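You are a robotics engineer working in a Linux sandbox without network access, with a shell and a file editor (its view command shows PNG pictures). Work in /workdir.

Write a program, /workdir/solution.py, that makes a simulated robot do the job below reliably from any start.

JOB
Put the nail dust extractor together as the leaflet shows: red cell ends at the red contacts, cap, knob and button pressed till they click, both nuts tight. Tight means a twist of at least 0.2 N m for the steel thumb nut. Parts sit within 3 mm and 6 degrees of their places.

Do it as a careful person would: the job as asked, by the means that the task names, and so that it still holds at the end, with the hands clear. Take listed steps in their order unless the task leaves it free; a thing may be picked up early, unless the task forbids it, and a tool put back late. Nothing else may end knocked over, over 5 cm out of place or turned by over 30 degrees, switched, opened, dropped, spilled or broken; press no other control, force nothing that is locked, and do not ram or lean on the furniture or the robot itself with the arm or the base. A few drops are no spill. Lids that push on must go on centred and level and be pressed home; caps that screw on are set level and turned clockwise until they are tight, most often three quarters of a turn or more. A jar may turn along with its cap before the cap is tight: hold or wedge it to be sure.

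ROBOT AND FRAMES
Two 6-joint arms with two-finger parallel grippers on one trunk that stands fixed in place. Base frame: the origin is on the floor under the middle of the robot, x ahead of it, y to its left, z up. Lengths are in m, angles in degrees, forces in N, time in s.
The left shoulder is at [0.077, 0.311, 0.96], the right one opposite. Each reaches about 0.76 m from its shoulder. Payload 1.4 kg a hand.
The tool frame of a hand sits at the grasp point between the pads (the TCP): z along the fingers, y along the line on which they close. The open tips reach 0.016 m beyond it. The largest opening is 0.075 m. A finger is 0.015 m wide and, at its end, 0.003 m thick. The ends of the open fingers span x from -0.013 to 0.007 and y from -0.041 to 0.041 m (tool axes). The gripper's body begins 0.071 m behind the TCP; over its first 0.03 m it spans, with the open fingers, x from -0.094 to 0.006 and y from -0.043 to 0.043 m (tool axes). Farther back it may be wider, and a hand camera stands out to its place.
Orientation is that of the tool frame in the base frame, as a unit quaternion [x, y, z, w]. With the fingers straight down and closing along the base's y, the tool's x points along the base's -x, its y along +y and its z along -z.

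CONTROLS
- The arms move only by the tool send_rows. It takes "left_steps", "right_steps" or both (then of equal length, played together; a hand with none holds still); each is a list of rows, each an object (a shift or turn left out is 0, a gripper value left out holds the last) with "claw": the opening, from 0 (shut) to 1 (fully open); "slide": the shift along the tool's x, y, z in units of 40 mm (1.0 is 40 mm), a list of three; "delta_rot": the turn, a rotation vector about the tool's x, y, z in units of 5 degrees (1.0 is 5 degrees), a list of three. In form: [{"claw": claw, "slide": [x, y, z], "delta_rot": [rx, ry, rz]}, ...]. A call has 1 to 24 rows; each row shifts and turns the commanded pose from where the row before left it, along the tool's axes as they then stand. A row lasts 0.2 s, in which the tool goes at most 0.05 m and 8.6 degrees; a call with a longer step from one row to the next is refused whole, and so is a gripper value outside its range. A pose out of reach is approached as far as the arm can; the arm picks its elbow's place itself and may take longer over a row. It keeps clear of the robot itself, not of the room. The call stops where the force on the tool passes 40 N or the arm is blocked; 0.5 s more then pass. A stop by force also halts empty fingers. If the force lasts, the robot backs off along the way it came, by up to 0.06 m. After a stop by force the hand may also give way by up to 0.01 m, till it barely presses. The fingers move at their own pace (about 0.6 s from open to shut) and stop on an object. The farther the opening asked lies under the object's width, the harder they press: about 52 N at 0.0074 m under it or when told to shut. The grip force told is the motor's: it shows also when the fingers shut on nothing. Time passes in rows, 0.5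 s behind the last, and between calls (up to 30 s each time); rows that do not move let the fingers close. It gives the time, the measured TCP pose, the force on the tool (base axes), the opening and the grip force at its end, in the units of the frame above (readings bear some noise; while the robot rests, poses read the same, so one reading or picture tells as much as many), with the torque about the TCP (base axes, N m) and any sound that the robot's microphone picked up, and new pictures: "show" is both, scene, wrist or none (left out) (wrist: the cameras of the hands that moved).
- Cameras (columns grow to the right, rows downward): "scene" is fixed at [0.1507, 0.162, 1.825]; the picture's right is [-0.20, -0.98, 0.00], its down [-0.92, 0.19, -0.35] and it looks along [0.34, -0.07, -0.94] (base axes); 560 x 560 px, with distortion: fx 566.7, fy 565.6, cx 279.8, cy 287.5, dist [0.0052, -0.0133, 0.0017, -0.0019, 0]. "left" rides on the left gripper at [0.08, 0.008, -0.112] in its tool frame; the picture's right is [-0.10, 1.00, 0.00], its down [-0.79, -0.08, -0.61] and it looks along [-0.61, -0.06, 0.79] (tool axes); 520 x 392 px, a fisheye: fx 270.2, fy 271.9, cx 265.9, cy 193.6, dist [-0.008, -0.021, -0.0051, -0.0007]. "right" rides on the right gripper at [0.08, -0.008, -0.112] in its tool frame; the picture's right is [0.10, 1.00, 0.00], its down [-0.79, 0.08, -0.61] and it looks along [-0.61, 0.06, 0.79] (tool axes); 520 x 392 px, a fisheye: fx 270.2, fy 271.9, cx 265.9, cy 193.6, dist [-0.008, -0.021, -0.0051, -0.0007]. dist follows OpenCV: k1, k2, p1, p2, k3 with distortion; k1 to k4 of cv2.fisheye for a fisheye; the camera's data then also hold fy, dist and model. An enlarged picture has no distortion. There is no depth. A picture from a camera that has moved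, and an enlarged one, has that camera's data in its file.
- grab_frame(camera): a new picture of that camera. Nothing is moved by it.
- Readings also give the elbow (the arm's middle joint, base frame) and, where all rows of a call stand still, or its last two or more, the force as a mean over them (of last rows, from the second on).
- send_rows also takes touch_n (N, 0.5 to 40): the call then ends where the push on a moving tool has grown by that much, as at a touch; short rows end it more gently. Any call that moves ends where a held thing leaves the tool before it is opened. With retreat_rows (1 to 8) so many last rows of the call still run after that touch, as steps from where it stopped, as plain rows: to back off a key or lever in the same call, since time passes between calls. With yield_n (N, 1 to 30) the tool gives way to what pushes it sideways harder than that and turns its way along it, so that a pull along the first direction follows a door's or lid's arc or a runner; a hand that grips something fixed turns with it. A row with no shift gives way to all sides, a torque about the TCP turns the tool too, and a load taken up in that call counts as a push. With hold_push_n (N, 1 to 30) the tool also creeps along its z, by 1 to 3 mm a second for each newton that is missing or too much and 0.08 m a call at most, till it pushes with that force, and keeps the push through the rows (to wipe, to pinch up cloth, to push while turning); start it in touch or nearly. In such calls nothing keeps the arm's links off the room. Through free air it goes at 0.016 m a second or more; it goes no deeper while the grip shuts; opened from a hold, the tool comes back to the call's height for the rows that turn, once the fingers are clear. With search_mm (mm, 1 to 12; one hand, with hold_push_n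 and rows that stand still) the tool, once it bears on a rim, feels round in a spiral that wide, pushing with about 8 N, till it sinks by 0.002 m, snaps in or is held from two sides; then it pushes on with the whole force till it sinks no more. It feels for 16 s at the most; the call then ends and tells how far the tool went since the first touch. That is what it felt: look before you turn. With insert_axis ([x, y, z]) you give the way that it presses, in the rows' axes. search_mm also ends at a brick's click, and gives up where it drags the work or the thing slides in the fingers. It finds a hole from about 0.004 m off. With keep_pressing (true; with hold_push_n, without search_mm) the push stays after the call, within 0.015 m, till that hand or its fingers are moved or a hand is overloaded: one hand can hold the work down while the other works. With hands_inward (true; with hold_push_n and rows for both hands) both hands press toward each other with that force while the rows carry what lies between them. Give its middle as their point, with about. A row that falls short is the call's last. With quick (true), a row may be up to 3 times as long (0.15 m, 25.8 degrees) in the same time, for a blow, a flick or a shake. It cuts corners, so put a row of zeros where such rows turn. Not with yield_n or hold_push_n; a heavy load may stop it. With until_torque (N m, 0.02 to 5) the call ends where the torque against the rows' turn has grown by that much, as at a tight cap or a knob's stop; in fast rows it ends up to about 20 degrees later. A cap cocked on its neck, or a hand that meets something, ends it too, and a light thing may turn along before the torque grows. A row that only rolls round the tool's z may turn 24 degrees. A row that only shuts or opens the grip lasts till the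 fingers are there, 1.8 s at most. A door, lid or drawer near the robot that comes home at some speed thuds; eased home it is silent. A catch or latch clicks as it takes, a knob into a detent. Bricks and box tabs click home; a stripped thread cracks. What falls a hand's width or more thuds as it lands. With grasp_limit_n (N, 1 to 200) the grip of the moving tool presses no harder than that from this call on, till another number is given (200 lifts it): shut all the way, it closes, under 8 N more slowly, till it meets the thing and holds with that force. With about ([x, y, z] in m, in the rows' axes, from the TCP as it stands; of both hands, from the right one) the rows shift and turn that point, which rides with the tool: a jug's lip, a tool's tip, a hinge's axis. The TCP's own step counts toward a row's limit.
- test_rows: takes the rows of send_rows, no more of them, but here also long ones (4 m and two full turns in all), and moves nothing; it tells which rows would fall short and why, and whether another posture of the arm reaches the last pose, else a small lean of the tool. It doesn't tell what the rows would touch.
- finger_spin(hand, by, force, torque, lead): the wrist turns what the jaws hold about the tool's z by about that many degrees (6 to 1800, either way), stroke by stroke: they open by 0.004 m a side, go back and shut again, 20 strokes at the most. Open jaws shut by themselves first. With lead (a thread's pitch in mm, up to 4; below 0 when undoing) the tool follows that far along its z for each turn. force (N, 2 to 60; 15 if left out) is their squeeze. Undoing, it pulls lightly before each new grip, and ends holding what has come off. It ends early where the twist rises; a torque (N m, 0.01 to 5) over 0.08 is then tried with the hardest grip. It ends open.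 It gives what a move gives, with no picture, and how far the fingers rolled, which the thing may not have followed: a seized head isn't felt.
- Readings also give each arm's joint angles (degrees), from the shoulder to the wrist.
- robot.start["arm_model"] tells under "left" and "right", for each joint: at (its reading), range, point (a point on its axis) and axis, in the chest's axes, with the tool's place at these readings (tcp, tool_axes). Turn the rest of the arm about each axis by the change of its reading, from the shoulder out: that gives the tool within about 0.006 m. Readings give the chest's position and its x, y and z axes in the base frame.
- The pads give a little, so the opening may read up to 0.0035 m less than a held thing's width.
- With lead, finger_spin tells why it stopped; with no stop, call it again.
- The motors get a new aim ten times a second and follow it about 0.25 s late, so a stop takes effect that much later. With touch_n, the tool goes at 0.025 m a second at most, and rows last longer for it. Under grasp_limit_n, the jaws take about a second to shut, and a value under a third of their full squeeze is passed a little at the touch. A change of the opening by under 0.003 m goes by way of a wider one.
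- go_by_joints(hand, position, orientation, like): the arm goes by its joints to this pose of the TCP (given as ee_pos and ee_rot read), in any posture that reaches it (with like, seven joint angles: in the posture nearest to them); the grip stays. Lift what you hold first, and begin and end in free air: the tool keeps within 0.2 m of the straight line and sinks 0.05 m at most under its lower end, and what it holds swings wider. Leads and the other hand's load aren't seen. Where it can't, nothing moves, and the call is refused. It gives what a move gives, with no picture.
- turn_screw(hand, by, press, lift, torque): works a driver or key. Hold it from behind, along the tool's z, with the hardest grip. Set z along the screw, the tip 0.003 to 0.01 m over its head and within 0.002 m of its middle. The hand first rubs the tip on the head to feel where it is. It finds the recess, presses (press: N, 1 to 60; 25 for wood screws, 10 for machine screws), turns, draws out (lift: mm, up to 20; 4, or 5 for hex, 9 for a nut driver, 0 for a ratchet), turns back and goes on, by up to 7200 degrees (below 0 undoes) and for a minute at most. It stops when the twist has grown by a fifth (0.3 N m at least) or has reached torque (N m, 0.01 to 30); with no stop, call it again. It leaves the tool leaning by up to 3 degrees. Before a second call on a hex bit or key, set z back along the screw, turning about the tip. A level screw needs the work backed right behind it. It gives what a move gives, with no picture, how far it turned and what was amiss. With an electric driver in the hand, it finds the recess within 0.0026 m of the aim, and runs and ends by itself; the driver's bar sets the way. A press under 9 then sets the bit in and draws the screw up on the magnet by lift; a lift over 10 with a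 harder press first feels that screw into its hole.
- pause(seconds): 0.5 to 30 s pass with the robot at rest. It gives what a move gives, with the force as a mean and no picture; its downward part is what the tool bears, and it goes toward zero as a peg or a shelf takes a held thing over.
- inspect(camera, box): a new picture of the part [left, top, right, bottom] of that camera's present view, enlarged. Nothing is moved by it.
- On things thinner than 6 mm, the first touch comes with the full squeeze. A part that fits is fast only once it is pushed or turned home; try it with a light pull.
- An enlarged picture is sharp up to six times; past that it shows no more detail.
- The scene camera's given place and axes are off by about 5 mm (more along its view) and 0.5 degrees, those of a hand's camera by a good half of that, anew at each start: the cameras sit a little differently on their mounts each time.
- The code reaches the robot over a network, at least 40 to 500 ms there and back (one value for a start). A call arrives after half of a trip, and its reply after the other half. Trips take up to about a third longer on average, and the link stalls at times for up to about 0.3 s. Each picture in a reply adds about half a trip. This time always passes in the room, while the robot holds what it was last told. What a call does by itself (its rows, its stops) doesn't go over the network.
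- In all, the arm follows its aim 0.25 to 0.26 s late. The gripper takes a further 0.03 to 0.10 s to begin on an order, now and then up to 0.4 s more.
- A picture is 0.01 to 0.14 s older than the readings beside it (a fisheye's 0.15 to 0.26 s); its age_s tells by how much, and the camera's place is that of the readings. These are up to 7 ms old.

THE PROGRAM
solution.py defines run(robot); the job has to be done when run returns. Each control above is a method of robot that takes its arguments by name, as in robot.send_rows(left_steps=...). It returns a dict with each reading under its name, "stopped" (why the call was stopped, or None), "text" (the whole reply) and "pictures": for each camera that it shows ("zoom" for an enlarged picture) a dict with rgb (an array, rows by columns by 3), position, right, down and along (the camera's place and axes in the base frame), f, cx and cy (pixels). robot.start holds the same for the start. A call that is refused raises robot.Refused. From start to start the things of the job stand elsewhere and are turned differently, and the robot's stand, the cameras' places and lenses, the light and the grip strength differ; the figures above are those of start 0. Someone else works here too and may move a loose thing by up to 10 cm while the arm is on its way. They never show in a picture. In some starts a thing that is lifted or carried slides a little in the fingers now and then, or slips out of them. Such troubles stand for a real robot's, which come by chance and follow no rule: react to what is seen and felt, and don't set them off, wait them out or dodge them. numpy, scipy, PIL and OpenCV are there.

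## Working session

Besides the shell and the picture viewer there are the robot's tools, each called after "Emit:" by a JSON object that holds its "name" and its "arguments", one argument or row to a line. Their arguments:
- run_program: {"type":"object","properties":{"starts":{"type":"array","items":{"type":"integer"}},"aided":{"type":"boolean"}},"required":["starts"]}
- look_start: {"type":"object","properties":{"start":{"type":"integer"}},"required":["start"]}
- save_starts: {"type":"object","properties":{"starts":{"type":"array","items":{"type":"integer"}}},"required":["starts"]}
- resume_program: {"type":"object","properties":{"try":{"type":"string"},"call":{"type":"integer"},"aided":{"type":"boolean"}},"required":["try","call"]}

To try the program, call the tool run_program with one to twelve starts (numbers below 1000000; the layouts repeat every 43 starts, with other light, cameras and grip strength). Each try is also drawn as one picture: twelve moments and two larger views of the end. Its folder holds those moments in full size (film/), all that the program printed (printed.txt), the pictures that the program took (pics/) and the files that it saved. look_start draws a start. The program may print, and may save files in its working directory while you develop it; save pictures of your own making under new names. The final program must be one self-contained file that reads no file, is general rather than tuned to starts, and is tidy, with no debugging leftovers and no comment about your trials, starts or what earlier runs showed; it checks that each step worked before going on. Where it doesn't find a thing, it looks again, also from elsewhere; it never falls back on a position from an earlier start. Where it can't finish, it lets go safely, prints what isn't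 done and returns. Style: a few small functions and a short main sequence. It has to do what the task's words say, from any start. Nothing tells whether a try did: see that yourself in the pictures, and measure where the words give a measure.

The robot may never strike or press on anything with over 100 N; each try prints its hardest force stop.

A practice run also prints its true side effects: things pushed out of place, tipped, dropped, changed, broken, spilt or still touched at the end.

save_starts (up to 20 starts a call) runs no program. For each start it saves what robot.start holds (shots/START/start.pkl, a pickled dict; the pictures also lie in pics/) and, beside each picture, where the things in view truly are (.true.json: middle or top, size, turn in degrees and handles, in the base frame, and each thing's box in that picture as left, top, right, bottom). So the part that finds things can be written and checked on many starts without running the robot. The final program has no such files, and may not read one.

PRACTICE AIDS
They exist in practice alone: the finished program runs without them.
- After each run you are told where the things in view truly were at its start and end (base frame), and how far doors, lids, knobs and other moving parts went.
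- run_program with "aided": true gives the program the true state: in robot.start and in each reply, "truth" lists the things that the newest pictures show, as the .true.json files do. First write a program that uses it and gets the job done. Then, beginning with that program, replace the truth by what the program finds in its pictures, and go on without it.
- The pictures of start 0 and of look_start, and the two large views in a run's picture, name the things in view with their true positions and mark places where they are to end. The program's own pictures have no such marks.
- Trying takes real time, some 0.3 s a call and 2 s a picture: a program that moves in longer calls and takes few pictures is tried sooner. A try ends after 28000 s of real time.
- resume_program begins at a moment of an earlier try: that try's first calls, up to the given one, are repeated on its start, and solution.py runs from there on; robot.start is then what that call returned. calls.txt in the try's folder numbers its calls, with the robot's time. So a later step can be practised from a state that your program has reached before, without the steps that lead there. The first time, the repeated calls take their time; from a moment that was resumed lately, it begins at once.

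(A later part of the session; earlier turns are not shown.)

```bash
cd /workdir; cat src/c_models.py src/cb_find.py
```

```text
# ---------------------------------------------------------------- the things of the job

MAT_TOP, MAT_THICKNESS = 0.746, 6 * MM
STUDS = [(45, 74.1), (45, -74.1)]


def stud_solids(stud, low):
    return [drum(2.85, low, 102.7, stud, n=16), drum(2.85, 102.7, 104.2, stud, 1.9, 16)]


def housing_solids():
    """The origin is under its middle; x points to the fan box, y to the side marked ON."""
    solids = [box(45, 84, 0, 24.5, (-70, 0)), box(69.7, 83.7, 0, 5.9, (45, 0)), box(24, 43.9, 24.5, 30, (-78.1, 0)),
              *rim(70.05, 84.05, 66.35, 80.35, 0, 57.8, (44.95, 0)), *rim(23.45, 23.45, 20, 20, 5.9, 12.4, (45, 0))]
    for s in (1, -1):
        stud = (45, 74.1 * s)
        solids += [drum(7.1, 5.9, 57.8, stud, n=16), *stud_solids(stud, 57.8), drum(2.65, 24.5, 35, (-78.1, 69.2 * s), n=16)]
        solids += [box(6, 2.6, 30, 40.8, (x, 28.4 * s)) for x in (-89.6, -66.6)]
        solids += [box(half, 3.5, 30, 37.7, (x, 16.5 * s)) for x, half in ((-99, 1.7), (-78.1, 3.85), (-57.2, 1.7))]
        solids += [box(2, 2, 14.2, 44.2, (x + 10 * k, 82.2 * s)) for x in (-8, 68) for k in range(4)]
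    return solids


def fan_solids():
    blade = np.array([[[x, c - w, z - d], [x, c + w, z + d], [x, c + w, z + d - t], [x, c - w, z - d - t]]
                      for x, w, z, d, t, c in ((10, 5.6, 6.7, 4.4, 0.6, 0.9), (49.3, 13.8, 6.3, 3.75, 0.4, 0))]) * MM
    return [drum(13.05, 0, 18), hole(2.85, 18)] + [blade @ rot(z=k * 2 * np.pi / 7).T for k in range(7)]


def cell_solids():
    """It lies along x, red end forward."""
    return [s[..., [2, 0, 1]] + [0, 0, 7 * MM] for s in (drum(7, -24.5, 11.3), drum(7, 11.3, 23.6))]


def knob_solids(r, height):
    return [drum(r, 0, height - 2.1), drum(r, height - 2.1, height, top=r - 2.1)]


def rest_solids():
    a = np.arange(16) // 4 * np.pi / 2 + np.arange(16) % 4 * np.pi / 6
    corners = np.repeat([[22, 42], [-22, 42], [-22, -42], [22, -42]], 4, axis=0)
    rings = [np.c_[corners + r * np.c_[np.cos(a), np.sin(a)], [z] * 16] * MM
             for r, z in ((5.9, 29.7), (5.9, 36), (5.1, 39), (3, 41.2), (0.6, 42))]
    return [box(28, 48, 0, 29.7)] + [np.array(pair) for pair in zip(rings, rings[1:])]


def frame_solids():
    return [*rim(70, 84, 61.4, 63.5, 0.7, 11.9), box(61, 6.3, 0.7, 18.8), *(hole(3.7, 11.9, (0, y)) for y in (74, -74)),
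            *(box(3, 63.5, 0.7, 2.7, (17.8 * k, 0)) for k in range(-3, 4))]


def grille_solids():
    return [*rim(70, 84, 62.4, 63.6, 0, 12.5), box(69, 83, 0, 12.3), box(2.8, 17.4, 12.3, 25),
            *(hole(3.7, 12.5, (0, y)) for y in (74, -74))]


@lru_cache(64)
def gripper_shape(opening):
    """The hand in its tool frame, at an opening in whole mm."""
    solids = [box(50, 43, -110, -64, (-44, 0)), drum(32, -250, -110, (-44, 0), n=8)]
    for s in (1, -1):
        rings = [np.array([[x, y, z], [6, y, z], [6, y + t, z], [x, y + t, z]]) * [1, s, 1] * MM for y in [opening / 2]
                 for x, t, z in ((-8, 3, 16), (-26, 8.4, -11.5), (-58, 21, -45), (-94, 21, -64))]
        solids += [np.array(pair) for pair in zip(rings, rings[1:])]
    sh = Shape(solids, 5 * MM); sh.tag = ('gripper', opening); return sh  # dbg
    return Shape(solids, 5 * MM)


HOUSING = Shape(housing_solids())
CAMERA = Shape([box(14, 22, -128, -98, (82, 0)), box(40, 14, -126, -104, (40, 0))], 10 * MM)
FINGER = np.array([[-30.7, 0, -20], [-8.7, 0, 13], [6, 0, 16], [6, 2.9, 16], [6, 8.3, -11.5], [6, 13.4, -25]])
OPEN_FINGERS = Wire([(FINGER + [0, 37.5, 0]) * [1, s, 1] * MM for s in (1, -1)])
HOUSING.tag, OPEN_FINGERS.tag = 'housing', 'fingers'  # dbg
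MAT_HALF = np.array([148.5, 385]) * MM
MAT = Shape([box(*MAT_HALF / MM, -6, 0)], 6 * MM)
LEAFLET = np.array([[[x, 330, z], [420, 330, z], [420, -330, z], [x, -330, z]] for x, z in ((185, 0), (365, 280))]) * MM
SURROUNDINGS = [Shape([solid], 40 * MM) for solid in (LEAFLET, box(400, 20, 0, 400, (0, -660)))]  # from the mat's middle
DECK = Shape([box(150, 440, 775, 858, (16, 0))], 40 * MM)  # of the robot, in the base frame
MAT.tag, DECK.tag = 'mat', 'deck'  # dbg


@dataclass(eq=False)
class Kind:
    """A sort of part. Its origin is under its middle; lengths are in mm."""
    name: str
    shape: Shape
    symmetry: int = 1  # in how many ways it may be turned
    face: float = 0  # the height of its plainest outline
    paint: list = ()  # points on its top, each with its colour
    grips: list = ()  # the hand's yaw, its shift ahead, and the width between the fingers
    band: tuple = ()  # between which heights the fingers hold it
    slides: tuple = (0,)  # shifts along its length at which it looks much the same

    @cached_property
    def turns(self):
        return np.array([spot(yaw=360 * k / self.symmetry) for k in range(self.symmetry)])

    @cached_property
    def plan(self):
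        """Its plainest outline from straight above, as points and the ways that the edges run."""
        eye, shape = np.array([0, 0, 5.0]), self.shape
        i = shape.outline(eye)
        i = i[~shape.hides(eye, shape.points[i]) & (np.abs(shape.points[i, 2] / MM - self.face) < 7.1)]
        i = i[norm(shape.ways[i, :2], axis=1) > 0.5]
        return shape.points[i] * [1, 1, 0], unit(shape.ways[i] * [1, 1, 0])


def ring_of(r, z, colour):
    return [((r * np.cos(a), r * np.sin(a), z), colour) for a in np.arange(6) * np.pi / 3]


def ends_of(z, colour):
    return [((x, y, z), colour) for x in (-50, 25, 50) for y in (-74, 74)]


# A colour is the logarithm of its share of white in each channel, and how much its brightness varies.
BLACK, DARK, GREY = (-1.35, -1.35, -1.35, 0.25), (-0.85, -0.83, -0.8, 0.45), (-0.55, -0.51, -0.45, 0.22)
WHITE, STEEL, PLEATS = (0, 0, 0.03, 0.3), (-0.5, -0.49, -0.49, 1.0), (-0.6, -0.57, -0.54, 0.35)
RED, BLUE, YELLOW = (-0.05, -1.2, -1.25, 0.3), (-1.15, -0.6, -0.03, 0.3), (0.13, 0, -1.35, 0.3)
PINK, COPPER = (0.05, -0.28, -0.11, 0.25), (0, -0.24, -0.33, 0.3)
ROUND = 24

MOTOR = Kind("motor", Shape([box(19, 19, 0, 16.8), drum(12, 16.8, 18.7), drum(2.45, 18.7, 44.1, n=16)]), 4, 16.8,
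             ring_of(8, 18.7, DARK) + ring_of(16, 16.8, WHITE), [(0, 0, 38)], (8, 16.8))
FAN = Kind("fan", Shape(fan_solids()), 7, 7, ring_of(8, 18, DARK), [(yaw, 0, 26) for yaw in (0, 17, 34)], (11.3, 18))
CAP = Kind("cap", Shape(knob_solids(8, 12), MM), ROUND, 10, ring_of(3, 12, YELLOW), [(0, 0, 16)], (1.5, 10))
CELL = Kind("cell", Shape(cell_solids(), MM), 1, 7, [((x, 0, 13), BLUE if x < 0 else RED) for x in (-18, -15, -12, 16, 18, 20)],
            [(0, 0, 14), (180, 0, 14), *product((90, -90), (0, 5, -5), [49])], (2, 10))
KNOB = Kind("knob", Shape(knob_solids(11.8, 17), MM), ROUND, 15, ring_of(6, 17, GREY) + ring_of(1, 17, GREY),
            [(0, 0, 23.6)], (3, 15))
BUTTON = Kind("button", Shape(knob_solids(8.5, 14), MM), ROUND, 12, ring_of(3, 14, RED), [(0, 0, 17)], (2, 12))
REST = Kind("wrist rest", Shape(rest_solids()), 2, 36, ring_of(18, 42, PINK), [(90, shift, 56) for shift in (0, -20, 20)], (17, 36))
FRAME = Kind("frame", Shape(frame_solids()), 2, 11.9, ends_of(11.9, GREY), [(0, shift, 13) for shift in (0, -20)], (6, 19),
             (0, 17.8, -17.8))
FILTER = Kind("filter", Shape([*rim(59.1, 27, 56.7, 24.8, 0, 15.3), box(58, 26, 0, 11)]), 2, 15.4, ring_of(18, 12, PLEATS),
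              [(0, shift, 54) for shift in (-20, 20, -35, -47)], (8.5, 15.4), (0, 11, -11, 22, -22, 33, -33))
GRILLE = Kind("grille", Shape(grille_solids()), 2, 12.5, ends_of(12.5, COPPER), [(90, 0, 5.6), (0, 0, 34.8)], (14, 25),
              (0, 10.8, -10.8, 21.6, -21.6))
WASHER = Kind("washer", Shape([drum(9.5, 0, 8), hole(3.4, 8)], MM), ROUND, 8, ring_of(6.5, 8, BLACK), [(0, 0, 19)], (0.7, 8))
NUT = Kind("nut", Shape([drum(10.5, 0, 3.8), drum(12.8, 3.8, 13), hole(3.3, 13)], MM), ROUND, 13, ring_of(8, 13, STEEL),
           [(0, 0, 25.5)], (2.5, 13))
KINDS = [FRAME, GRILLE, FILTER, REST, FAN, MOTOR, CELL, CAP, BUTTON, WASHER, KNOB, NUT]
for k in KINDS: k.shape.tag = k.name  # dbg


@dataclass(eq=False)
class Step:
    """A part's place in the housing."""
    kind: Kind
    seat: np.ndarray
    entry: float  # how many mm above its seat it meets what guides it
    clicks: bool = False
    drop: float = 0  # how many mm above its seat the fingers have to leave it
    guide: Shape = None  # what guides it, where that has play in the housing


def set_at(shape, T):
    return [apply(T, solid) for solid in shape.solids]


STEPS = [Step(MOTOR, spot(45, 0, 6), 6.5),
         Step(FAN, spot(45, 0, 26), 25.5, guide=Shape(set_at(MOTOR.shape, spot(45, 0, 6)))),
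         Step(CAP, spot(45, 0, 44), 7.5, True, guide=Shape([drum(13.05, 38, 44, (45, 0)), drum(2.45, 44, 50.1, (45, 0), n=16)], MM)),
         Step(CELL, spot(-89.6, 0, 31, 90), 8), Step(CELL, spot(-66.6, 0, 31, -90), 8),
         Step(KNOB, spot(-78.1, -69.2, 26.2), 9, True), Step(BUTTON, spot(-78.1, 69.2, 26.2), 9, True),
         Step(REST, spot(-78.1, 0, 25), 5), Step(FRAME, spot(45, 0, 58), 46),
         *(Step(FILTER, spot(45, y, 61.3), 8.7, drop=9.5, guide=Shape(set_at(FRAME.shape, spot(45, 0, 58)))) for y in (35, -35)),
         Step(GRILLE, spot(45, 0, 70), 34),
         *(Step(WASHER, spot(*stud, 82.5), 21.5, guide=Shape(stud_solids(stud, 83), MM)) for stud in STUDS),
         *(Step(NUT, spot(*stud, 90.5), 13, guide=Shape(stud_solids(stud, 91), MM)) for stud in STUDS)]
for i, st in enumerate(STEPS): st.guide and setattr(st.guide, 'tag', ('guide', i))  # dbg
# ---------------------------------------------------------------- finding parts

@dataclass(eq=False)
class Part:
    kind: Kind
    pose: np.ndarray
    score: float = 0.0

    @property
    def place(self):
        return self.pose[:3, 3]

    def overlaps(self, shape, T):
        """Whether its middle lies within the outline of another thing."""
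        x, y, _ = apply(inv(T), self.place)
        return cv2.pointPolygonTest(shape.hull, (x / MM, y / MM), True) > -5


def paint_penalty(kind, T, view):
    """Grows with how far the colours in the picture differ from the part's."""
    points, colours = apply(T, np.array([p for p, _ in kind.paint]) * MM), np.array([c for _, c in kind.paint])
    shown = view.covers(points) & ~view.blocked(points)
    tint = colours[:, :3] - colours[:, :3].mean(1, keepdims=True)
    error = view.tones(points) - view.white - colours[:, :3]
    light, paler = error.mean(1, keepdims=True), np.sum(error * unit(tint), 1, keepdims=True)
    deviations = np.c_[light / colours[:, 3:], paler / (0.06 + 0.25 * norm(tint, axis=1, keepdims=True)),
                       (error - light - paler * unit(tint)) / 0.07]
    return 0.12 * max(np.minimum(norm(deviations, axis=1), 5)[shown].mean() - 1.4, 0) if shown.any() else 0.1


def guesses(kind, view, centre, reach):
    """Rough (score, pose, view) triples for a part of this kind within reach of a place on the table."""
    size, (points, ways), found = kind.shape.radius, kind.plan, []
    chart = Chart(view, frame(centre + [0, 0, kind.face * MM]), reach + size, max(reach / 170, size / 25, 0.7 * MM))
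    steps = 1 if kind.symmetry == ROUND else int(2 * np.pi * size / chart.cell / kind.symmetry / 3) + 1
    for yaw in np.arange(steps) * 2 * np.pi / kind.symmetry / steps:
        R = rot(z=yaw)
        for score, shift in chart.matches(apply(chart.plane, points @ R.T), ways @ R.T, 10 // steps + 2):
            found.append((score - paint_penalty(kind, frame(centre + shift, R), view), frame(centre + shift, R), view))
    return found


def levelled(T):
    """A part that seems to lie about level does."""
    return T if tilt_of(T) > 4 * DEG else frame(T[:3, 3], rot(z=yaw_of(T)))


def nearest_turn(kind, T, like):
    """Of the poses in which a part looks the same as at T, the one most like another."""
    R = inv(T) @ like
    if kind is CELL:
        return T @ spot(z=7) @ frame(R=rot(x=np.arctan2(-R[1, 2], R[2, 2]))) @ spot(z=-7)
    if kind.symmetry == ROUND:
        return T @ frame(R=rot(z=yaw_of(R)))
    return min(T @ kind.turns, key=lambda P: norm(offset(P, like)[3:]))


def fit_part(kind, T, view, cov, band, slides=(0,)):
    """Fits a part whose edges lie within a band of some mm of where they are expected."""
    pixels = view.f / norm(T[:3, 3] - view.eye) * MM
    widths = np.maximum(np.array([1, 0.5, 0.22, 0]) * band * pixels, 1.45)
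    seen = max((fit(kind.shape, T @ spot(slide), [view], cov, widths) for slide in slides), key=lambda f: f.support)
    return Fit(nearest_turn(kind, seen.pose, T), seen.support, seen.cov)


def share_shown(kind, T, view):
    points = apply(T, kind.shape.points[::len(kind.shape.points) // 60 + 1])
    return np.mean(view.covers(points) & ~view.blocked(points))


def examine(kind, T, view):
    """Fits a part from a rough pose, and scores it by its edges, its colours and how much of it shows."""
    seen = fit_part(kind, T, view, spread([5, 5, 4], [5, 5, 6]), 3, kind.slides)
    doubt = paint_penalty(kind, seen.pose, view) + 0.6 * max(0.7 - share_shown(kind, seen.pose, view), 0)
    return Part(kind, seen.pose, seen.support - doubt)


def best_parts(kind, found, taken, count, tries=4):
    """The likeliest parts among rough guesses, apart from each other and from the (shape, pose) pairs taken."""
    tried, parts, chosen = [], [], []
    for _, T, view in sorted(found, key=lambda guess: -guess[0]):
        fresh = all(other is not view or norm(T[:3, 3] - place) > 0.5 * kind.shape.radius for place, other in tried)
        if len(tried) < tries and fresh and not any(Part(kind, T).overlaps(*thing) for thing in taken):
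            tried.append((T[:3, 3], view))
            parts.append(examine(kind, T, view))
    for part in sorted(parts, key=lambda p: -p.score):
        if len(chosen) < count and part.score > 0.42 and not any(part.overlaps(kind.shape, p.pose) for p in chosen):
            chosen.append(part)
    return chosen
```

```bash
cd /workdir; cat src/d_arm.py src/e_bench.py
```

```text
# ---------------------------------------------------------------- calibration

def bend(q, errors):
    """What the true joint angles have beyond their readings: offsets, and a sag under the arm's weight."""
    sag = np.zeros((3, 6))
    sag[[0, 1, 1, 2], [1, 1, 2, 3]] = errors[6:10]
    return errors[:6] + np.sin(pitches(q)) @ sag


def true_pose(side, q, errors):
    return frame(errors[10:13]) @ forward(side, q + bend(q, errors)) @ frame(errors[13:16], rot(*errors[16:]))


class Calibration:
    """A Kalman filter over the housing's pose and the errors of both arms."""

    DOUBT = np.r_[[2.5 * DEG] * 6, [0.7 * DEG] * 4, [3 * MM] * 3, [0.8 * MM] * 3, [0.3 * DEG] * 3]
    SLOT = {"left": slice(6, 25), "right": slice(25, 44)}

    def __init__(self):
        self.housing, self.errors = frame((0, 0, MAT_TOP)), {side: np.zeros(19) for side in SIGN}
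        self.cov = np.diag(np.r_[np.zeros(6), self.DOUBT, self.DOUBT] ** 2)

    def loosen(self, shift, turn):
        """Allows for the housing to have slid by so many mm and degrees."""
        self.cov[:6, :6] += spread([shift, shift, 0], [0, 0, turn])

    def expect(self, side, q):
        """How the housing's apparent pose depends on the state, and its covariance."""
        pose = true_pose(side, q, self.errors[side])
        A = np.eye(6, 44)
        A[:, self.SLOT[side]] = derivative(lambda e: pose @ inv(true_pose(side, q, e)) @ self.housing, self.errors[side])
        tool = A[:, self.SLOT[side]][:, 13:]
        return A, A @ self.cov @ A.T + tool @ spread(0.4, 0.12) @ tool.T

    def update(self, side, q, seen):
        A, cov = self.expect(side, q)
        gain = self.cov @ A.T @ inv(cov)
        step = gain @ offset(seen.pose, self.housing)
        self.cov -= gain @ (cov - seen.cov) @ gain.T
        self.housing = moved(self.housing, step[:6])
        self.errors = {name: self.errors[name] + step[slot] for name, slot in self.SLOT.items()}


# ---------------------------------------------------------------- the arms

STIFFNESS = np.array([80, 80, 80, 10, 10, 10])
FRICTION = np.array([0.45, 1.15, 1.1, 1.15, 1.05, 0.85]) * DEG
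RUN_UP = np.array([0, 0, 0, -1.4, 1.5, 1.5]) * DEG
TRAVEL_HEIGHT, WIDEST = 0.92, 75


def lag(q, way):
    """By how much each joint trails its command while it turns that way."""
    reach = np.sin(pitches(q)) @ [UPPER, FORE, 0.074]
    falling, rising = [0.6, 0.2 + 4.6 * reach, 1.3, 1.35, 1.22, 0.95], [0.6, 0.4 + 2.8 * reach, 0.85, 1.3, 1.22, 0.95]
    return np.where(way > 0, rising, falling) * np.sign(way) * DEG


def between(a, b, count):
    return [a + (b - a) * (k + 1) / count for k in range(count)]


def size_of(A, B):
    """A step's length in rows."""
    step = offset(B, A)
    return max(norm(step[:3]) / 0.045, norm(step[3:]) / (8 * DEG))


def row_towards(command, T):
    """A row, and the command that it leaves; the robot counts in tenths of a mm and hundredths of a degree."""
    step = inv(command) @ T
    shift, turn = step[:3, 3].round(4), (rotvec(step[:3, :3]) / DEG).round(2)
    return {"slide": (shift / 0.04).tolist(), "delta_rot": (turn / 5).tolist()}, command @ frame(shift, rot(*turn * DEG))


class Arm:
    """Moves one arm in true coordinates, leading each soft joint by the lag that its friction causes."""

    def __init__(self, robot, side, calibration):
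        self.robot, self.side, self.calibration = robot, side, calibration
        self.lens = robot.start["pictures"][side]
        self.mount = inv(read_pose(robot.start, side)) @ camera_pose(self.lens)
        self.slack, self.white = FRICTION, 5.25
        self.clicks, self.held = 0, None  # held: the pose in the tool of the part in the fingers
        self.take(robot.start, resync=True)

    def take(self, reading, resync=False):
        self.reading, self.q = reading, read_joints(reading, self.side)
        self.opening = reading[self.side + "_grip_width"] / MM
        self.clicks += "heard: snap" in reading["text"]
        self.halted = reading["stopped"] or ("out of reach" if "approached as far as" in reading["text"] else None)
        if resync or self.halted:
            self.aim, self.command = self.q, read_pose(reading, self.side)
        if reading["stopped"]: note(self.side, "STOP", reading["stopped"])  # dbg
        trace(self, reading)  # dbg

    def pose_at(self, q):
        return true_pose(self.side, q, self.calibration.errors[self.side])

    @property
    def pose(self):
        return self.pose_at(self.q)

    def joints(self, T):
        """The readings at which the tool truly is at T, and the angle that is then left to spare."""
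        errors = self.calibration.errors[self.side]
        true = inverse(self.side, frame(-errors[10:13]) @ T @ inv(frame(errors[13:16], rot(*errors[16:]))))
        q = true - bend(true - bend(true, errors), errors)
        return q, np.minimum(leeway(q), true[..., 2] - LOW[2] + 5 * DEG)

    def leaning(self, T):
        """Joints for the place of T, with the fingers tilted outward as far as the reach demands."""
        axis = unit(np.cross(T[:3, 3] - BASE[self.side], [0, 0, 1]))
        for lean in np.arange(0, 60) * DEG:
            q, spare = self.joints(moved(T, np.r_[0, 0, 0, axis * lean]))
            if spare > 1.5 * DEG:
                return q
        raise Trouble("a place is out of reach")

    def rates(self, q, point):
        """How a point fixed to the tool shifts, and the tool turns, with each joint."""
        return derivative(lambda x: self.pose_at(x) @ frame(point), q)

    def rows(self, aims):
        """Rows that take the command through these joint angles, with what each of them aims at."""
        aim, command, rows = self.aim, self.command, []
        for goal in (np.clip(goal, LOW, HIGH) for goal in aims):
            count = int(max(1.1 * size_of(command, forward(self.side, goal)), np.abs(goal - aim).max() / (10 * DEG))) + 1
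            for aim in between(aim, goal, count):
                row, command = row_towards(command, forward(self.side, aim))
                rows.append((row, aim, command))
        return rows

    def send(self, rows, **options):
        try:
            self.take(self.robot.send_rows(**{self.side + "_steps": rows}, **options))
        except self.robot.Refused as refusal:
            self.take(self.reading, resync=True)
            raise Trouble(f"a move was refused: {refusal}") from refusal

    def play(self, aims, **options):
        """Commands these joint angles in turn."""
        rows = self.rows(aims)
        for start in range(0, len(rows), 24):
            batch = rows[start:start + 24]
            _, self.aim, self.command = batch[-1]
            self.send([row for row, _, _ in batch], **options)
            if self.halted:
                raise Trouble(f"the {self.side} arm was stopped: {self.halted}")

    def lead(self, path):
        """The commands under which the joints keep to a path."""
        return [q + lag(q, step * (np.abs(step) > 0.02 * DEG)) for q, step in zip(path, np.diff([self.q, *path], axis=0))]

    def follow(self, path):
        """Runs a path of joint angles through free air."""
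        last = path[-1] - [self.q, *path][max(len(path) - 4, 0)]  # dbg
        aims = self.lead(path)
        self.play(aims + [aims[-1]] * 2 + [path[-1]])
        note("    follow", (path[-1] - self.q) / DEG, last / DEG, np.abs(lag(path[-1], last)) / DEG, self.q[2] / DEG)  # dbg

    def line(self, A, B, pace=0.02):
        """Joint angles along a straight line, for so many m a row."""
        step = offset(B, A)
        count = int(max(norm(step[:3]) / pace, norm(step[3:]) / (200 * DEG * pace))) + 2
        return [self.leaning(moved(A, part)) for part in between(np.zeros(6), step, count)]

    def go(self, goal, pace=0.02):
        self.follow(self.line(self.pose, goal, pace))

    def route(self, goal, height):
        """Joint angles that lead up to a height, across and down to the goal."""
        here = self.pose
        up = self.line(here, raised(here, height - here[2, 3]), 0.03) if here[2, 3] < height else [self.q]
        down = self.line(raised(goal, height - goal[2, 3]), goal, 0.025) if goal[2, 3] < height else []
        over = self.leaning(raised(goal, max(height - goal[2, 3], 0)))
        count = int(1.4 * max(size_of(self.pose_at(up[-1]), self.pose_at(over)), np.abs(over - up[-1]).max() / (9 * DEG))) + 2
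        return up + [up[-1] + (over - up[-1]) * (1 - np.cos(a)) / 2 for a in between(0, np.pi, count)] + down

    def travel(self, goal, height=TRAVEL_HEIGHT):
        self.follow(self.route(goal, height))

    def mend(self, goal, point, within):
        """Turns the wrist till the shoulder alone can bring a point of the tool to its place at the goal, and
        gives that turn of the shoulder. A stuck joint can't make a small step, so it backs off for a run-up."""
        for attempt in range(10):
            rates = self.rates(self.q, point)
            miss = offset(goal @ frame(point), self.pose @ frame(point))
            if norm(miss[:3]) > 0.04 or norm(miss[3:]) > 15 * DEG:
                raise Trouble("the hand is far from its place")
            step = np.linalg.solve(rates[np.ix_([0, 1, 2, 5], [1, 3, 4, 5])], miss[[0, 1, 2, 5]])
            step = np.r_[0, step[0], 0, step[1:]]
            wrong = np.abs(step) * [0, 0, 0, 0.25, 0.18, 0.06] > within * max(1, attempt / 3)
            note("  mend", attempt, step / DEG, "tilt", (miss - rates @ step)[3:5] / DEG, "dz", miss[2] / MM, self.slack[3:] / DEG)  # dbg
            if not wrong.any() or attempt == 9:
                return step[1]
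            gap = -max(miss[2], step[1] * rates[2, 1])
            if gap < 2.5 * MM:
                self.sink(self.swing(gap - 7 * MM))
                continue
            start, end = self.q + (step + RUN_UP) * wrong, self.q + step * wrong
            lead = np.sign(RUN_UP) * wrong
            self.play(between(self.q, start + lead * FRICTION, 2) + [start + lead * FRICTION]
                      + between(start - lead * self.slack, end - lead * self.slack, 5) + [end - lead * self.slack] * 2 + [end])
            self.slack = np.clip(self.slack + 0.7 * lead * (self.q - end), 0.3 * FRICTION, 2 * FRICTION)

    def swing(self, depth, q=None):
        """The turn of the shoulder that lowers the hand by that much."""
        return -depth / self.rates(self.q if q is None else q, np.zeros(3))[2, 1]

    def sink(self, angle):
        """Lowers the hand by the shoulder alone, or lifts it."""
        start, turn = self.q, np.eye(6)[1] * angle
        path = between(start + 0.7 * lag(start, turn), start + turn + lag(start, turn), int(abs(angle) / (0.25 * DEG)) + 2)
        self.play(path + [path[-1]] * 2)
        note("  sink", angle / DEG, (self.q - start) / DEG)  # dbg
        self.rest()

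    def rest(self):
        """Lets the command go to where the arm stands."""
        self.play([self.q])

    def push(self, point, force):
        """Presses a point of the tool straight down."""
        twist = self.rates(self.q, point)[2] * -force / STIFFNESS
        twist += FRICTION * np.clip(twist / FRICTION, -1, 1) * 0.7
        start = self.q
        self.play(between(start, start + twist, int(force / 3) + 3) + [start + twist] * 2)
        note("  push", force, offset(self.pose @ frame(point), self.pose_at(start) @ frame(point)) * U, self.reading[self.side + "_contact_force"])  # dbg
        self.play(between(self.aim, self.q, 3))

    def set_grip(self, opening, **options):
        self.send([{"claw": float(np.clip(opening / WIDEST, 0, 1))}], **options)

    def look(self, centre, radius):
        """An enlarged picture of a ball in the room."""
        pose, lens = self.pose @ self.mount, self.lens
        way = apply(inv(pose), centre)
        angle = np.arctan2(norm(way[:2]), way[2])
        angle *= 1 + lens["dist"] @ angle ** np.array([2, 4, 6, 8])
        middle = np.array([lens["cx"], lens["cy"]]) + lens["f"] * angle * unit(way[:2])
        half = int(np.clip(lens["f"] * np.arctan(radius / norm(way)), 44, 150))
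        left, top = np.clip(middle - half, 0, np.array(lens["rgb"].shape[1::-1]) - 2 * half).astype(int).tolist()
        reply = self.robot.inspect(camera=self.side, box=[left, top, left + 2 * half, top + 2 * half])
        tell(reply)  # dbg
        return View(reply["pictures"]["zoom"], pose, [(gripper_shape(round(self.opening)), self.pose), (DECK, spot())], self.white)

    def jump(self, T):
        """Goes to a pose as it reads, by the joints; this also tells where the command stands."""
        try:
            self.take(self.robot.go_by_joints(hand=self.side, position=T[:3, 3].tolist(),
                                              orientation=Rotation.from_matrix(T[:3, :3]).as_quat().tolist()))
        except self.robot.Refused:
            note("jump refused")  # dbg
            return
        if not self.halted:
            self.aim, self.command = inverse(self.side, T), T

    def withdraw(self, height):
        """Lifts the hand straight up into free air."""
        self.go(raised(self.pose, height), 0.008)
        self.jump(forward(self.side, self.q))
# ---------------------------------------------------------------- the bench

FLIP = spot(90, yaw=180)  # the fan box looks the same when the housing is turned about it
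PARKS = [(0.27, 0.36, 0.99), (0.2, 0.52, 1.0), (0.3, 0.2, 1.0)]


class Bench:
    """The arms, and what is known of the things in front of them."""

    def __init__(self, robot):
        self.robot, self.calibration = robot, Calibration()
        self.arms = {side: Arm(robot, side, self.calibration) for side in SIGN}
        self.loose, self.placed, self.shape, self.surveys = [], {}, HOUSING, 0
        self.mat = self.home = np.eye(4)  # home: where the housing stood at first
        self.mishaps = []  # the tool poses that have not worked in this step

    @property
    def housing(self):
        return self.calibration.housing

    def level(self, points, margin=0):
        """The height of the mat or of the table under each point."""
        return MAT_TOP - MAT_THICKNESS * np.any(np.abs(apply(inv(self.mat), points)[:, :2]) > MAT_HALF + margin, axis=1)

    def height(self, points, margin=0):
        return (points[:, 2] - self.level(points, margin)).min()

    def distrust(self, poses):
        """A cost for each tool pose that is like one which has not worked."""
        return sum(3 * (norm(poses[:, :3, 3] - T[:3, 3], axis=1) < 0.02) * (norm(poses[:, :3, :3] - T[:3, :3], axis=(1, 2)) < 0.4)
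                   for T in self.mishaps)

    @property
    def assembly(self):
        return self.shape, self.housing

    def obstacles(self, but=None):
        things = [self.assembly] * (but is None or but.kind.shape is not self.shape)
        things += [(part.kind.shape, part.pose) for part in self.loose if part is not but]
        return things + [(shape, self.mat) for shape in SURROUNDINGS]

    def set_placed(self, placed):
        """Notes the steps that are done, each with its part's pose in the housing."""
        self.placed = placed
        self.shape = Shape(HOUSING.solids + [solid for step, T in placed.items() for solid in set_at(step.kind.shape, T)])
        self.shape.tag = ('solids', self.shape.solids)  # dbg

    def headroom(self, arm, goal):
        """The height at which the hand clears all that lies on its way to a goal."""
        return TRAVEL_HEIGHT if norm((goal - arm.pose)[:2, 3]) > 0.03 or norm(offset(goal, arm.pose)[3:]) > 20 * DEG else 0

    def make_room(self, worker):
        """Parks all but one arm."""
        for arm in self.arms.values():
            if arm is not worker and norm((arm.pose - park_pose(arm))[:3, 3]) > 0.04:
                arm.travel(park_pose(arm))


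def park_pose(arm, place=PARKS[0]):
    return hand_pose(np.array(place) * [1, SIGN[arm.side], 1], 15 * SIGN[arm.side])


def spot_housing(bench):
    """Finds the housing roughly in the scene camera, moving the arms if they hide it."""
    middle, fits = np.array([0.46, 0.02, MAT_TOP]), []
    for place in PARKS:
        for arm in bench.arms.values():
            arm.jump(park_pose(arm, place if arm.side == "left" else PARKS[0]))
        size = bench.robot.start["pictures"]["scene"]["rgb"].shape
        picture = bench.robot.inspect(camera="scene", box=[0, 0, size[1], size[0]])["pictures"]["zoom"]
        view = View(picture, camera_pose(picture))
        found = search(HOUSING, [frame(middle) @ spot(yaw=yaw) for yaw in range(0, 360, 5)],
                       Chart(view, raised(frame(middle), 0.04), 0.42, 3 * MM))
        fits += [fit(HOUSING, T, [view], spread([20, 20, 10], [0.7, 0.7, 5]), (3, 2, 1.2)) for _, T in found[:4]]
        best = max(fits, key=lambda f: f.support)
        fits.append(fit(HOUSING, best.pose @ FLIP, [view], spread([20, 20, 10], [0.7, 0.7, 5]), (3, 2, 1.2)))
        best = max(fits, key=lambda f: f.support)
        note("scene", best.support, best.pose[:3, 3] * 1e3, yaw_of(best.pose) / DEG); keep("scene", view, [(HOUSING, best.pose)])  # dbg
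        if best.support > 0.43:
            break
    bench.calibration.housing = frame((*best.pose[:2, 3], MAT_TOP), rot(z=yaw_of(best.pose)))
    bench.calibration.loosen(15, 1.5)
    return view, best.pose


def spot_mat(view, housing):
    """Finds the green mat under the housing."""
    middle, grid = frame(housing[:3, 3]), np.array(list(product(range(-140, 141, 10), range(-380, 381, 10), [0]))) * MM
    found = search(MAT, [middle @ spot(yaw=yaw) for yaw in range(-2, 3)], Chart(view, middle, 0.56, 4 * MM), 8)
    _, T = max(found, key=lambda pair: pair[0] + np.mean(view.tones(apply(pair[1], grid)) @ [-1, 1, 0] > 0.12))
    seen = fit(MAT, T, [view], spread([10, 10, 0.5], [0.3, 0.3, 1]), (3, 2, 1.2))
    note("mat", seen.support, seen.pose[:3, 3] * 1e3, yaw_of(seen.pose) / DEG); keep("mat", view, [(MAT, seen.pose)])  # dbg
    return seen.pose


def viewpoint(arm, centre, distance, yaw=0, tilt=-15, default=None):
    """A pose from which the camera sees a place past the fingertips, as steeply as the arm allows."""
    way = centre - BASE[arm.side]
    for ahead, lean, nearer, share in product((0, 0.025, 0.05, 0.08), range(tilt, 50, 5), (0, 0.04), (1, 0.5, 0)):
        T = hand_pose(centre + [ahead, 0, 0], share * np.arctan2(way[1], way[0]) / DEG + yaw, lean)
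        T = T @ frame((distance - nearer) * np.array([np.sin(18 * DEG), 0, -np.cos(18 * DEG)]) - arm.mount[:3, 3])
        if arm.joints(T)[1] > 6 * DEG and T[0, 3] > 0.24 and (T @ arm.mount)[0, 3] > 0.16 and T[2, 3] > 0.89:
            return T
    return default


def sight_housing(bench, arm, view):
    """Fits the housing in a picture and learns from it; gives its pose as this hand finds it here, or None."""
    before, calibration = arm.pose, bench.calibration
    _, cov = calibration.expect(arm.side, arm.q)
    if np.sqrt(np.trace(cov[:3, :3])) > 4 * MM:
        seen, flipped = (refit(bench.shape, T, view, apply(T, np.array([0, 0, 0.03])), 0.16, 0.11, cov, range(-12, 13, 3))
                         for T in (bench.housing, bench.housing @ FLIP))
        if flipped.support > max(seen.support, 0.4):
            calibration.housing, seen = bench.housing @ FLIP, flipped
    else:
        seen = fit(bench.shape, bench.housing, [view], cov, (10, 5, 2.5, 1.2))
    note("housing", arm.side, seen.support, offset(seen.pose, bench.housing) * U, "sd", np.sqrt(np.diag(cov)) * U); keep("housing", view, [(bench.shape, seen.pose)], prior=bench.housing, cov=cov, q=arm.q, side=arm.side)  # dbg
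    if seen.support < 0.4:
        return None
    calibration.update(arm.side, arm.q, seen)
    return arm.pose @ inv(before) @ seen.pose


def calibrate_mount(arm):
    """Finds where the camera truly sits on the hand, from the outline of the open fingers."""
    tips = np.array([0, 0, 0.005])
    view = arm.look(apply(arm.pose, tips), 0.056)
    view.pose, view.eye, view.blockers = arm.mount, arm.mount[:3, 3], []
    seen = refit(OPEN_FINGERS, np.eye(4), view, tips, 0.06, 0.012, spread(3, 0.1))
    note("mount", arm.side, seen.support, offset(seen.pose, np.eye(4)) * U); keep("fingers", view, [(OPEN_FINGERS, seen.pose)])  # dbg
    return seen


def calibrate(bench, arm):
    """Shows the hand's camera its own fingers and the housing from several postures."""
    arm.set_grip(WIDEST)
    fits = []
    for x, y in ((0.3, 0.3), (0.4, 0.4), (0.36, 0.2), (0.42, 0.3)):
        arm.travel(hand_pose((x, y * SIGN[arm.side], 0.95), 0, 10))
        fits.append(calibrate_mount(arm))
        if fits[-1].support > 0.62:
            break
    arm.mount = inv(max(fits, key=lambda f: f.support).pose) @ arm.mount
    arm.set_grip(0)
    middle, sightings = bench.housing[:3, 3] + [0, 0, 0.03], 0
    for distance, yaw, tilt in ((0.33, 0, -10), (0.3, -50, 10), (0.25, 0, 25), (0.28, 50, -5), (0.33, 20, 15), (0.26, -20, 0)):
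        T = viewpoint(arm, middle, distance, yaw, tilt)
        if T is not None and sightings < 4:
            arm.travel(T)
            sightings += sight_housing(bench, arm, arm.look(middle, 0.16)) is not None
    if sightings < 3:
        raise Trouble(f"the {arm.side} camera does not find the housing")


def survey(bench, arm, tiles):
    """Pictures of the table on this arm's side of the housing, each with the place that it shows."""
    views = []
    bench.make_room(arm)
    arm.set_grip(0)
    for x, y in tiles:
        centre = np.array([bench.mat[0, 3] + x, bench.housing[1, 3] + y * SIGN[arm.side], MAT_TOP - 2 * MM])
        T = viewpoint(arm, centre, 0.37)
        if T is None: note("no viewpoint", centre)  # dbg
        if T is not None:
            arm.travel(T)
            views.append((arm.look(centre, 0.17), centre))
            views[-1][0].blockers.append(bench.assembly)
            keep("survey", views[-1][0], centre=centre, housing=bench.housing)  # dbg
    if not bench.surveys:
        arm.white = np.median([np.log(np.percentile(view.smooth, 90, axis=(0, 1))) for view, _ in views], axis=0)
    for view, _ in views:
        view.white = arm.white
    return views


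TILES = [[(-0.14, 0), (-0.12, 0.2), (0.1, 0.2), (0.1, 0.43), (-0.12, 0.43)],
         [(-0.12, 0.1), (0.13, 0.08), (0, 0.16), (0.14, 0.32), (0, 0.35), (0, 0.52), (-0.15, 0.32)]]


def take_stock(bench):
    """Finds the parts that are still loose, from other viewpoints each time."""
    views = [view for arm in bench.arms.values() for view in survey(bench, arm, TILES[bench.surveys % 2])]
    bench.loose = [part for part in bench.loose if part.overlaps(*bench.assembly)]
    bench.surveys += 1
    before = bench.mat  # dbg
    bench.mat = fit(MAT, bench.mat, [view for view, _ in views], spread([4, 4, 0.01], [0.001, 0.001, 0.5]), (10, 5, 3)).pose
    note("mat refined", offset(bench.mat, before) * U)  # dbg
    for kind in KINDS:
        count = sum(step.kind is kind for step in STEPS) - sum(thing.kind is kind for thing in [*bench.placed, *bench.loose])
        found = [guess for view, centre in views for guess in guesses(kind, view, centre, 0.19)] if count else []
        bench.loose += best_parts(kind, found, bench.obstacles(), count, 4 + 4 * count)
    note("stock", [(p.kind.name, (p.place * 1e3).round().tolist(), round(p.score, 2)) for p in bench.loose])  # dbg


def set_up(bench):
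    view, housing = spot_housing(bench)
    mat = spot_mat(view, housing)
    for arm in bench.arms.values():
        bench.make_room(arm)
        calibrate(bench, arm)
    shift = (bench.housing - housing) @ spot(45)
    bench.mat, bench.home = frame((*(mat + shift)[:2, 3], MAT_TOP), rot(z=yaw_of(mat))), bench.housing
```

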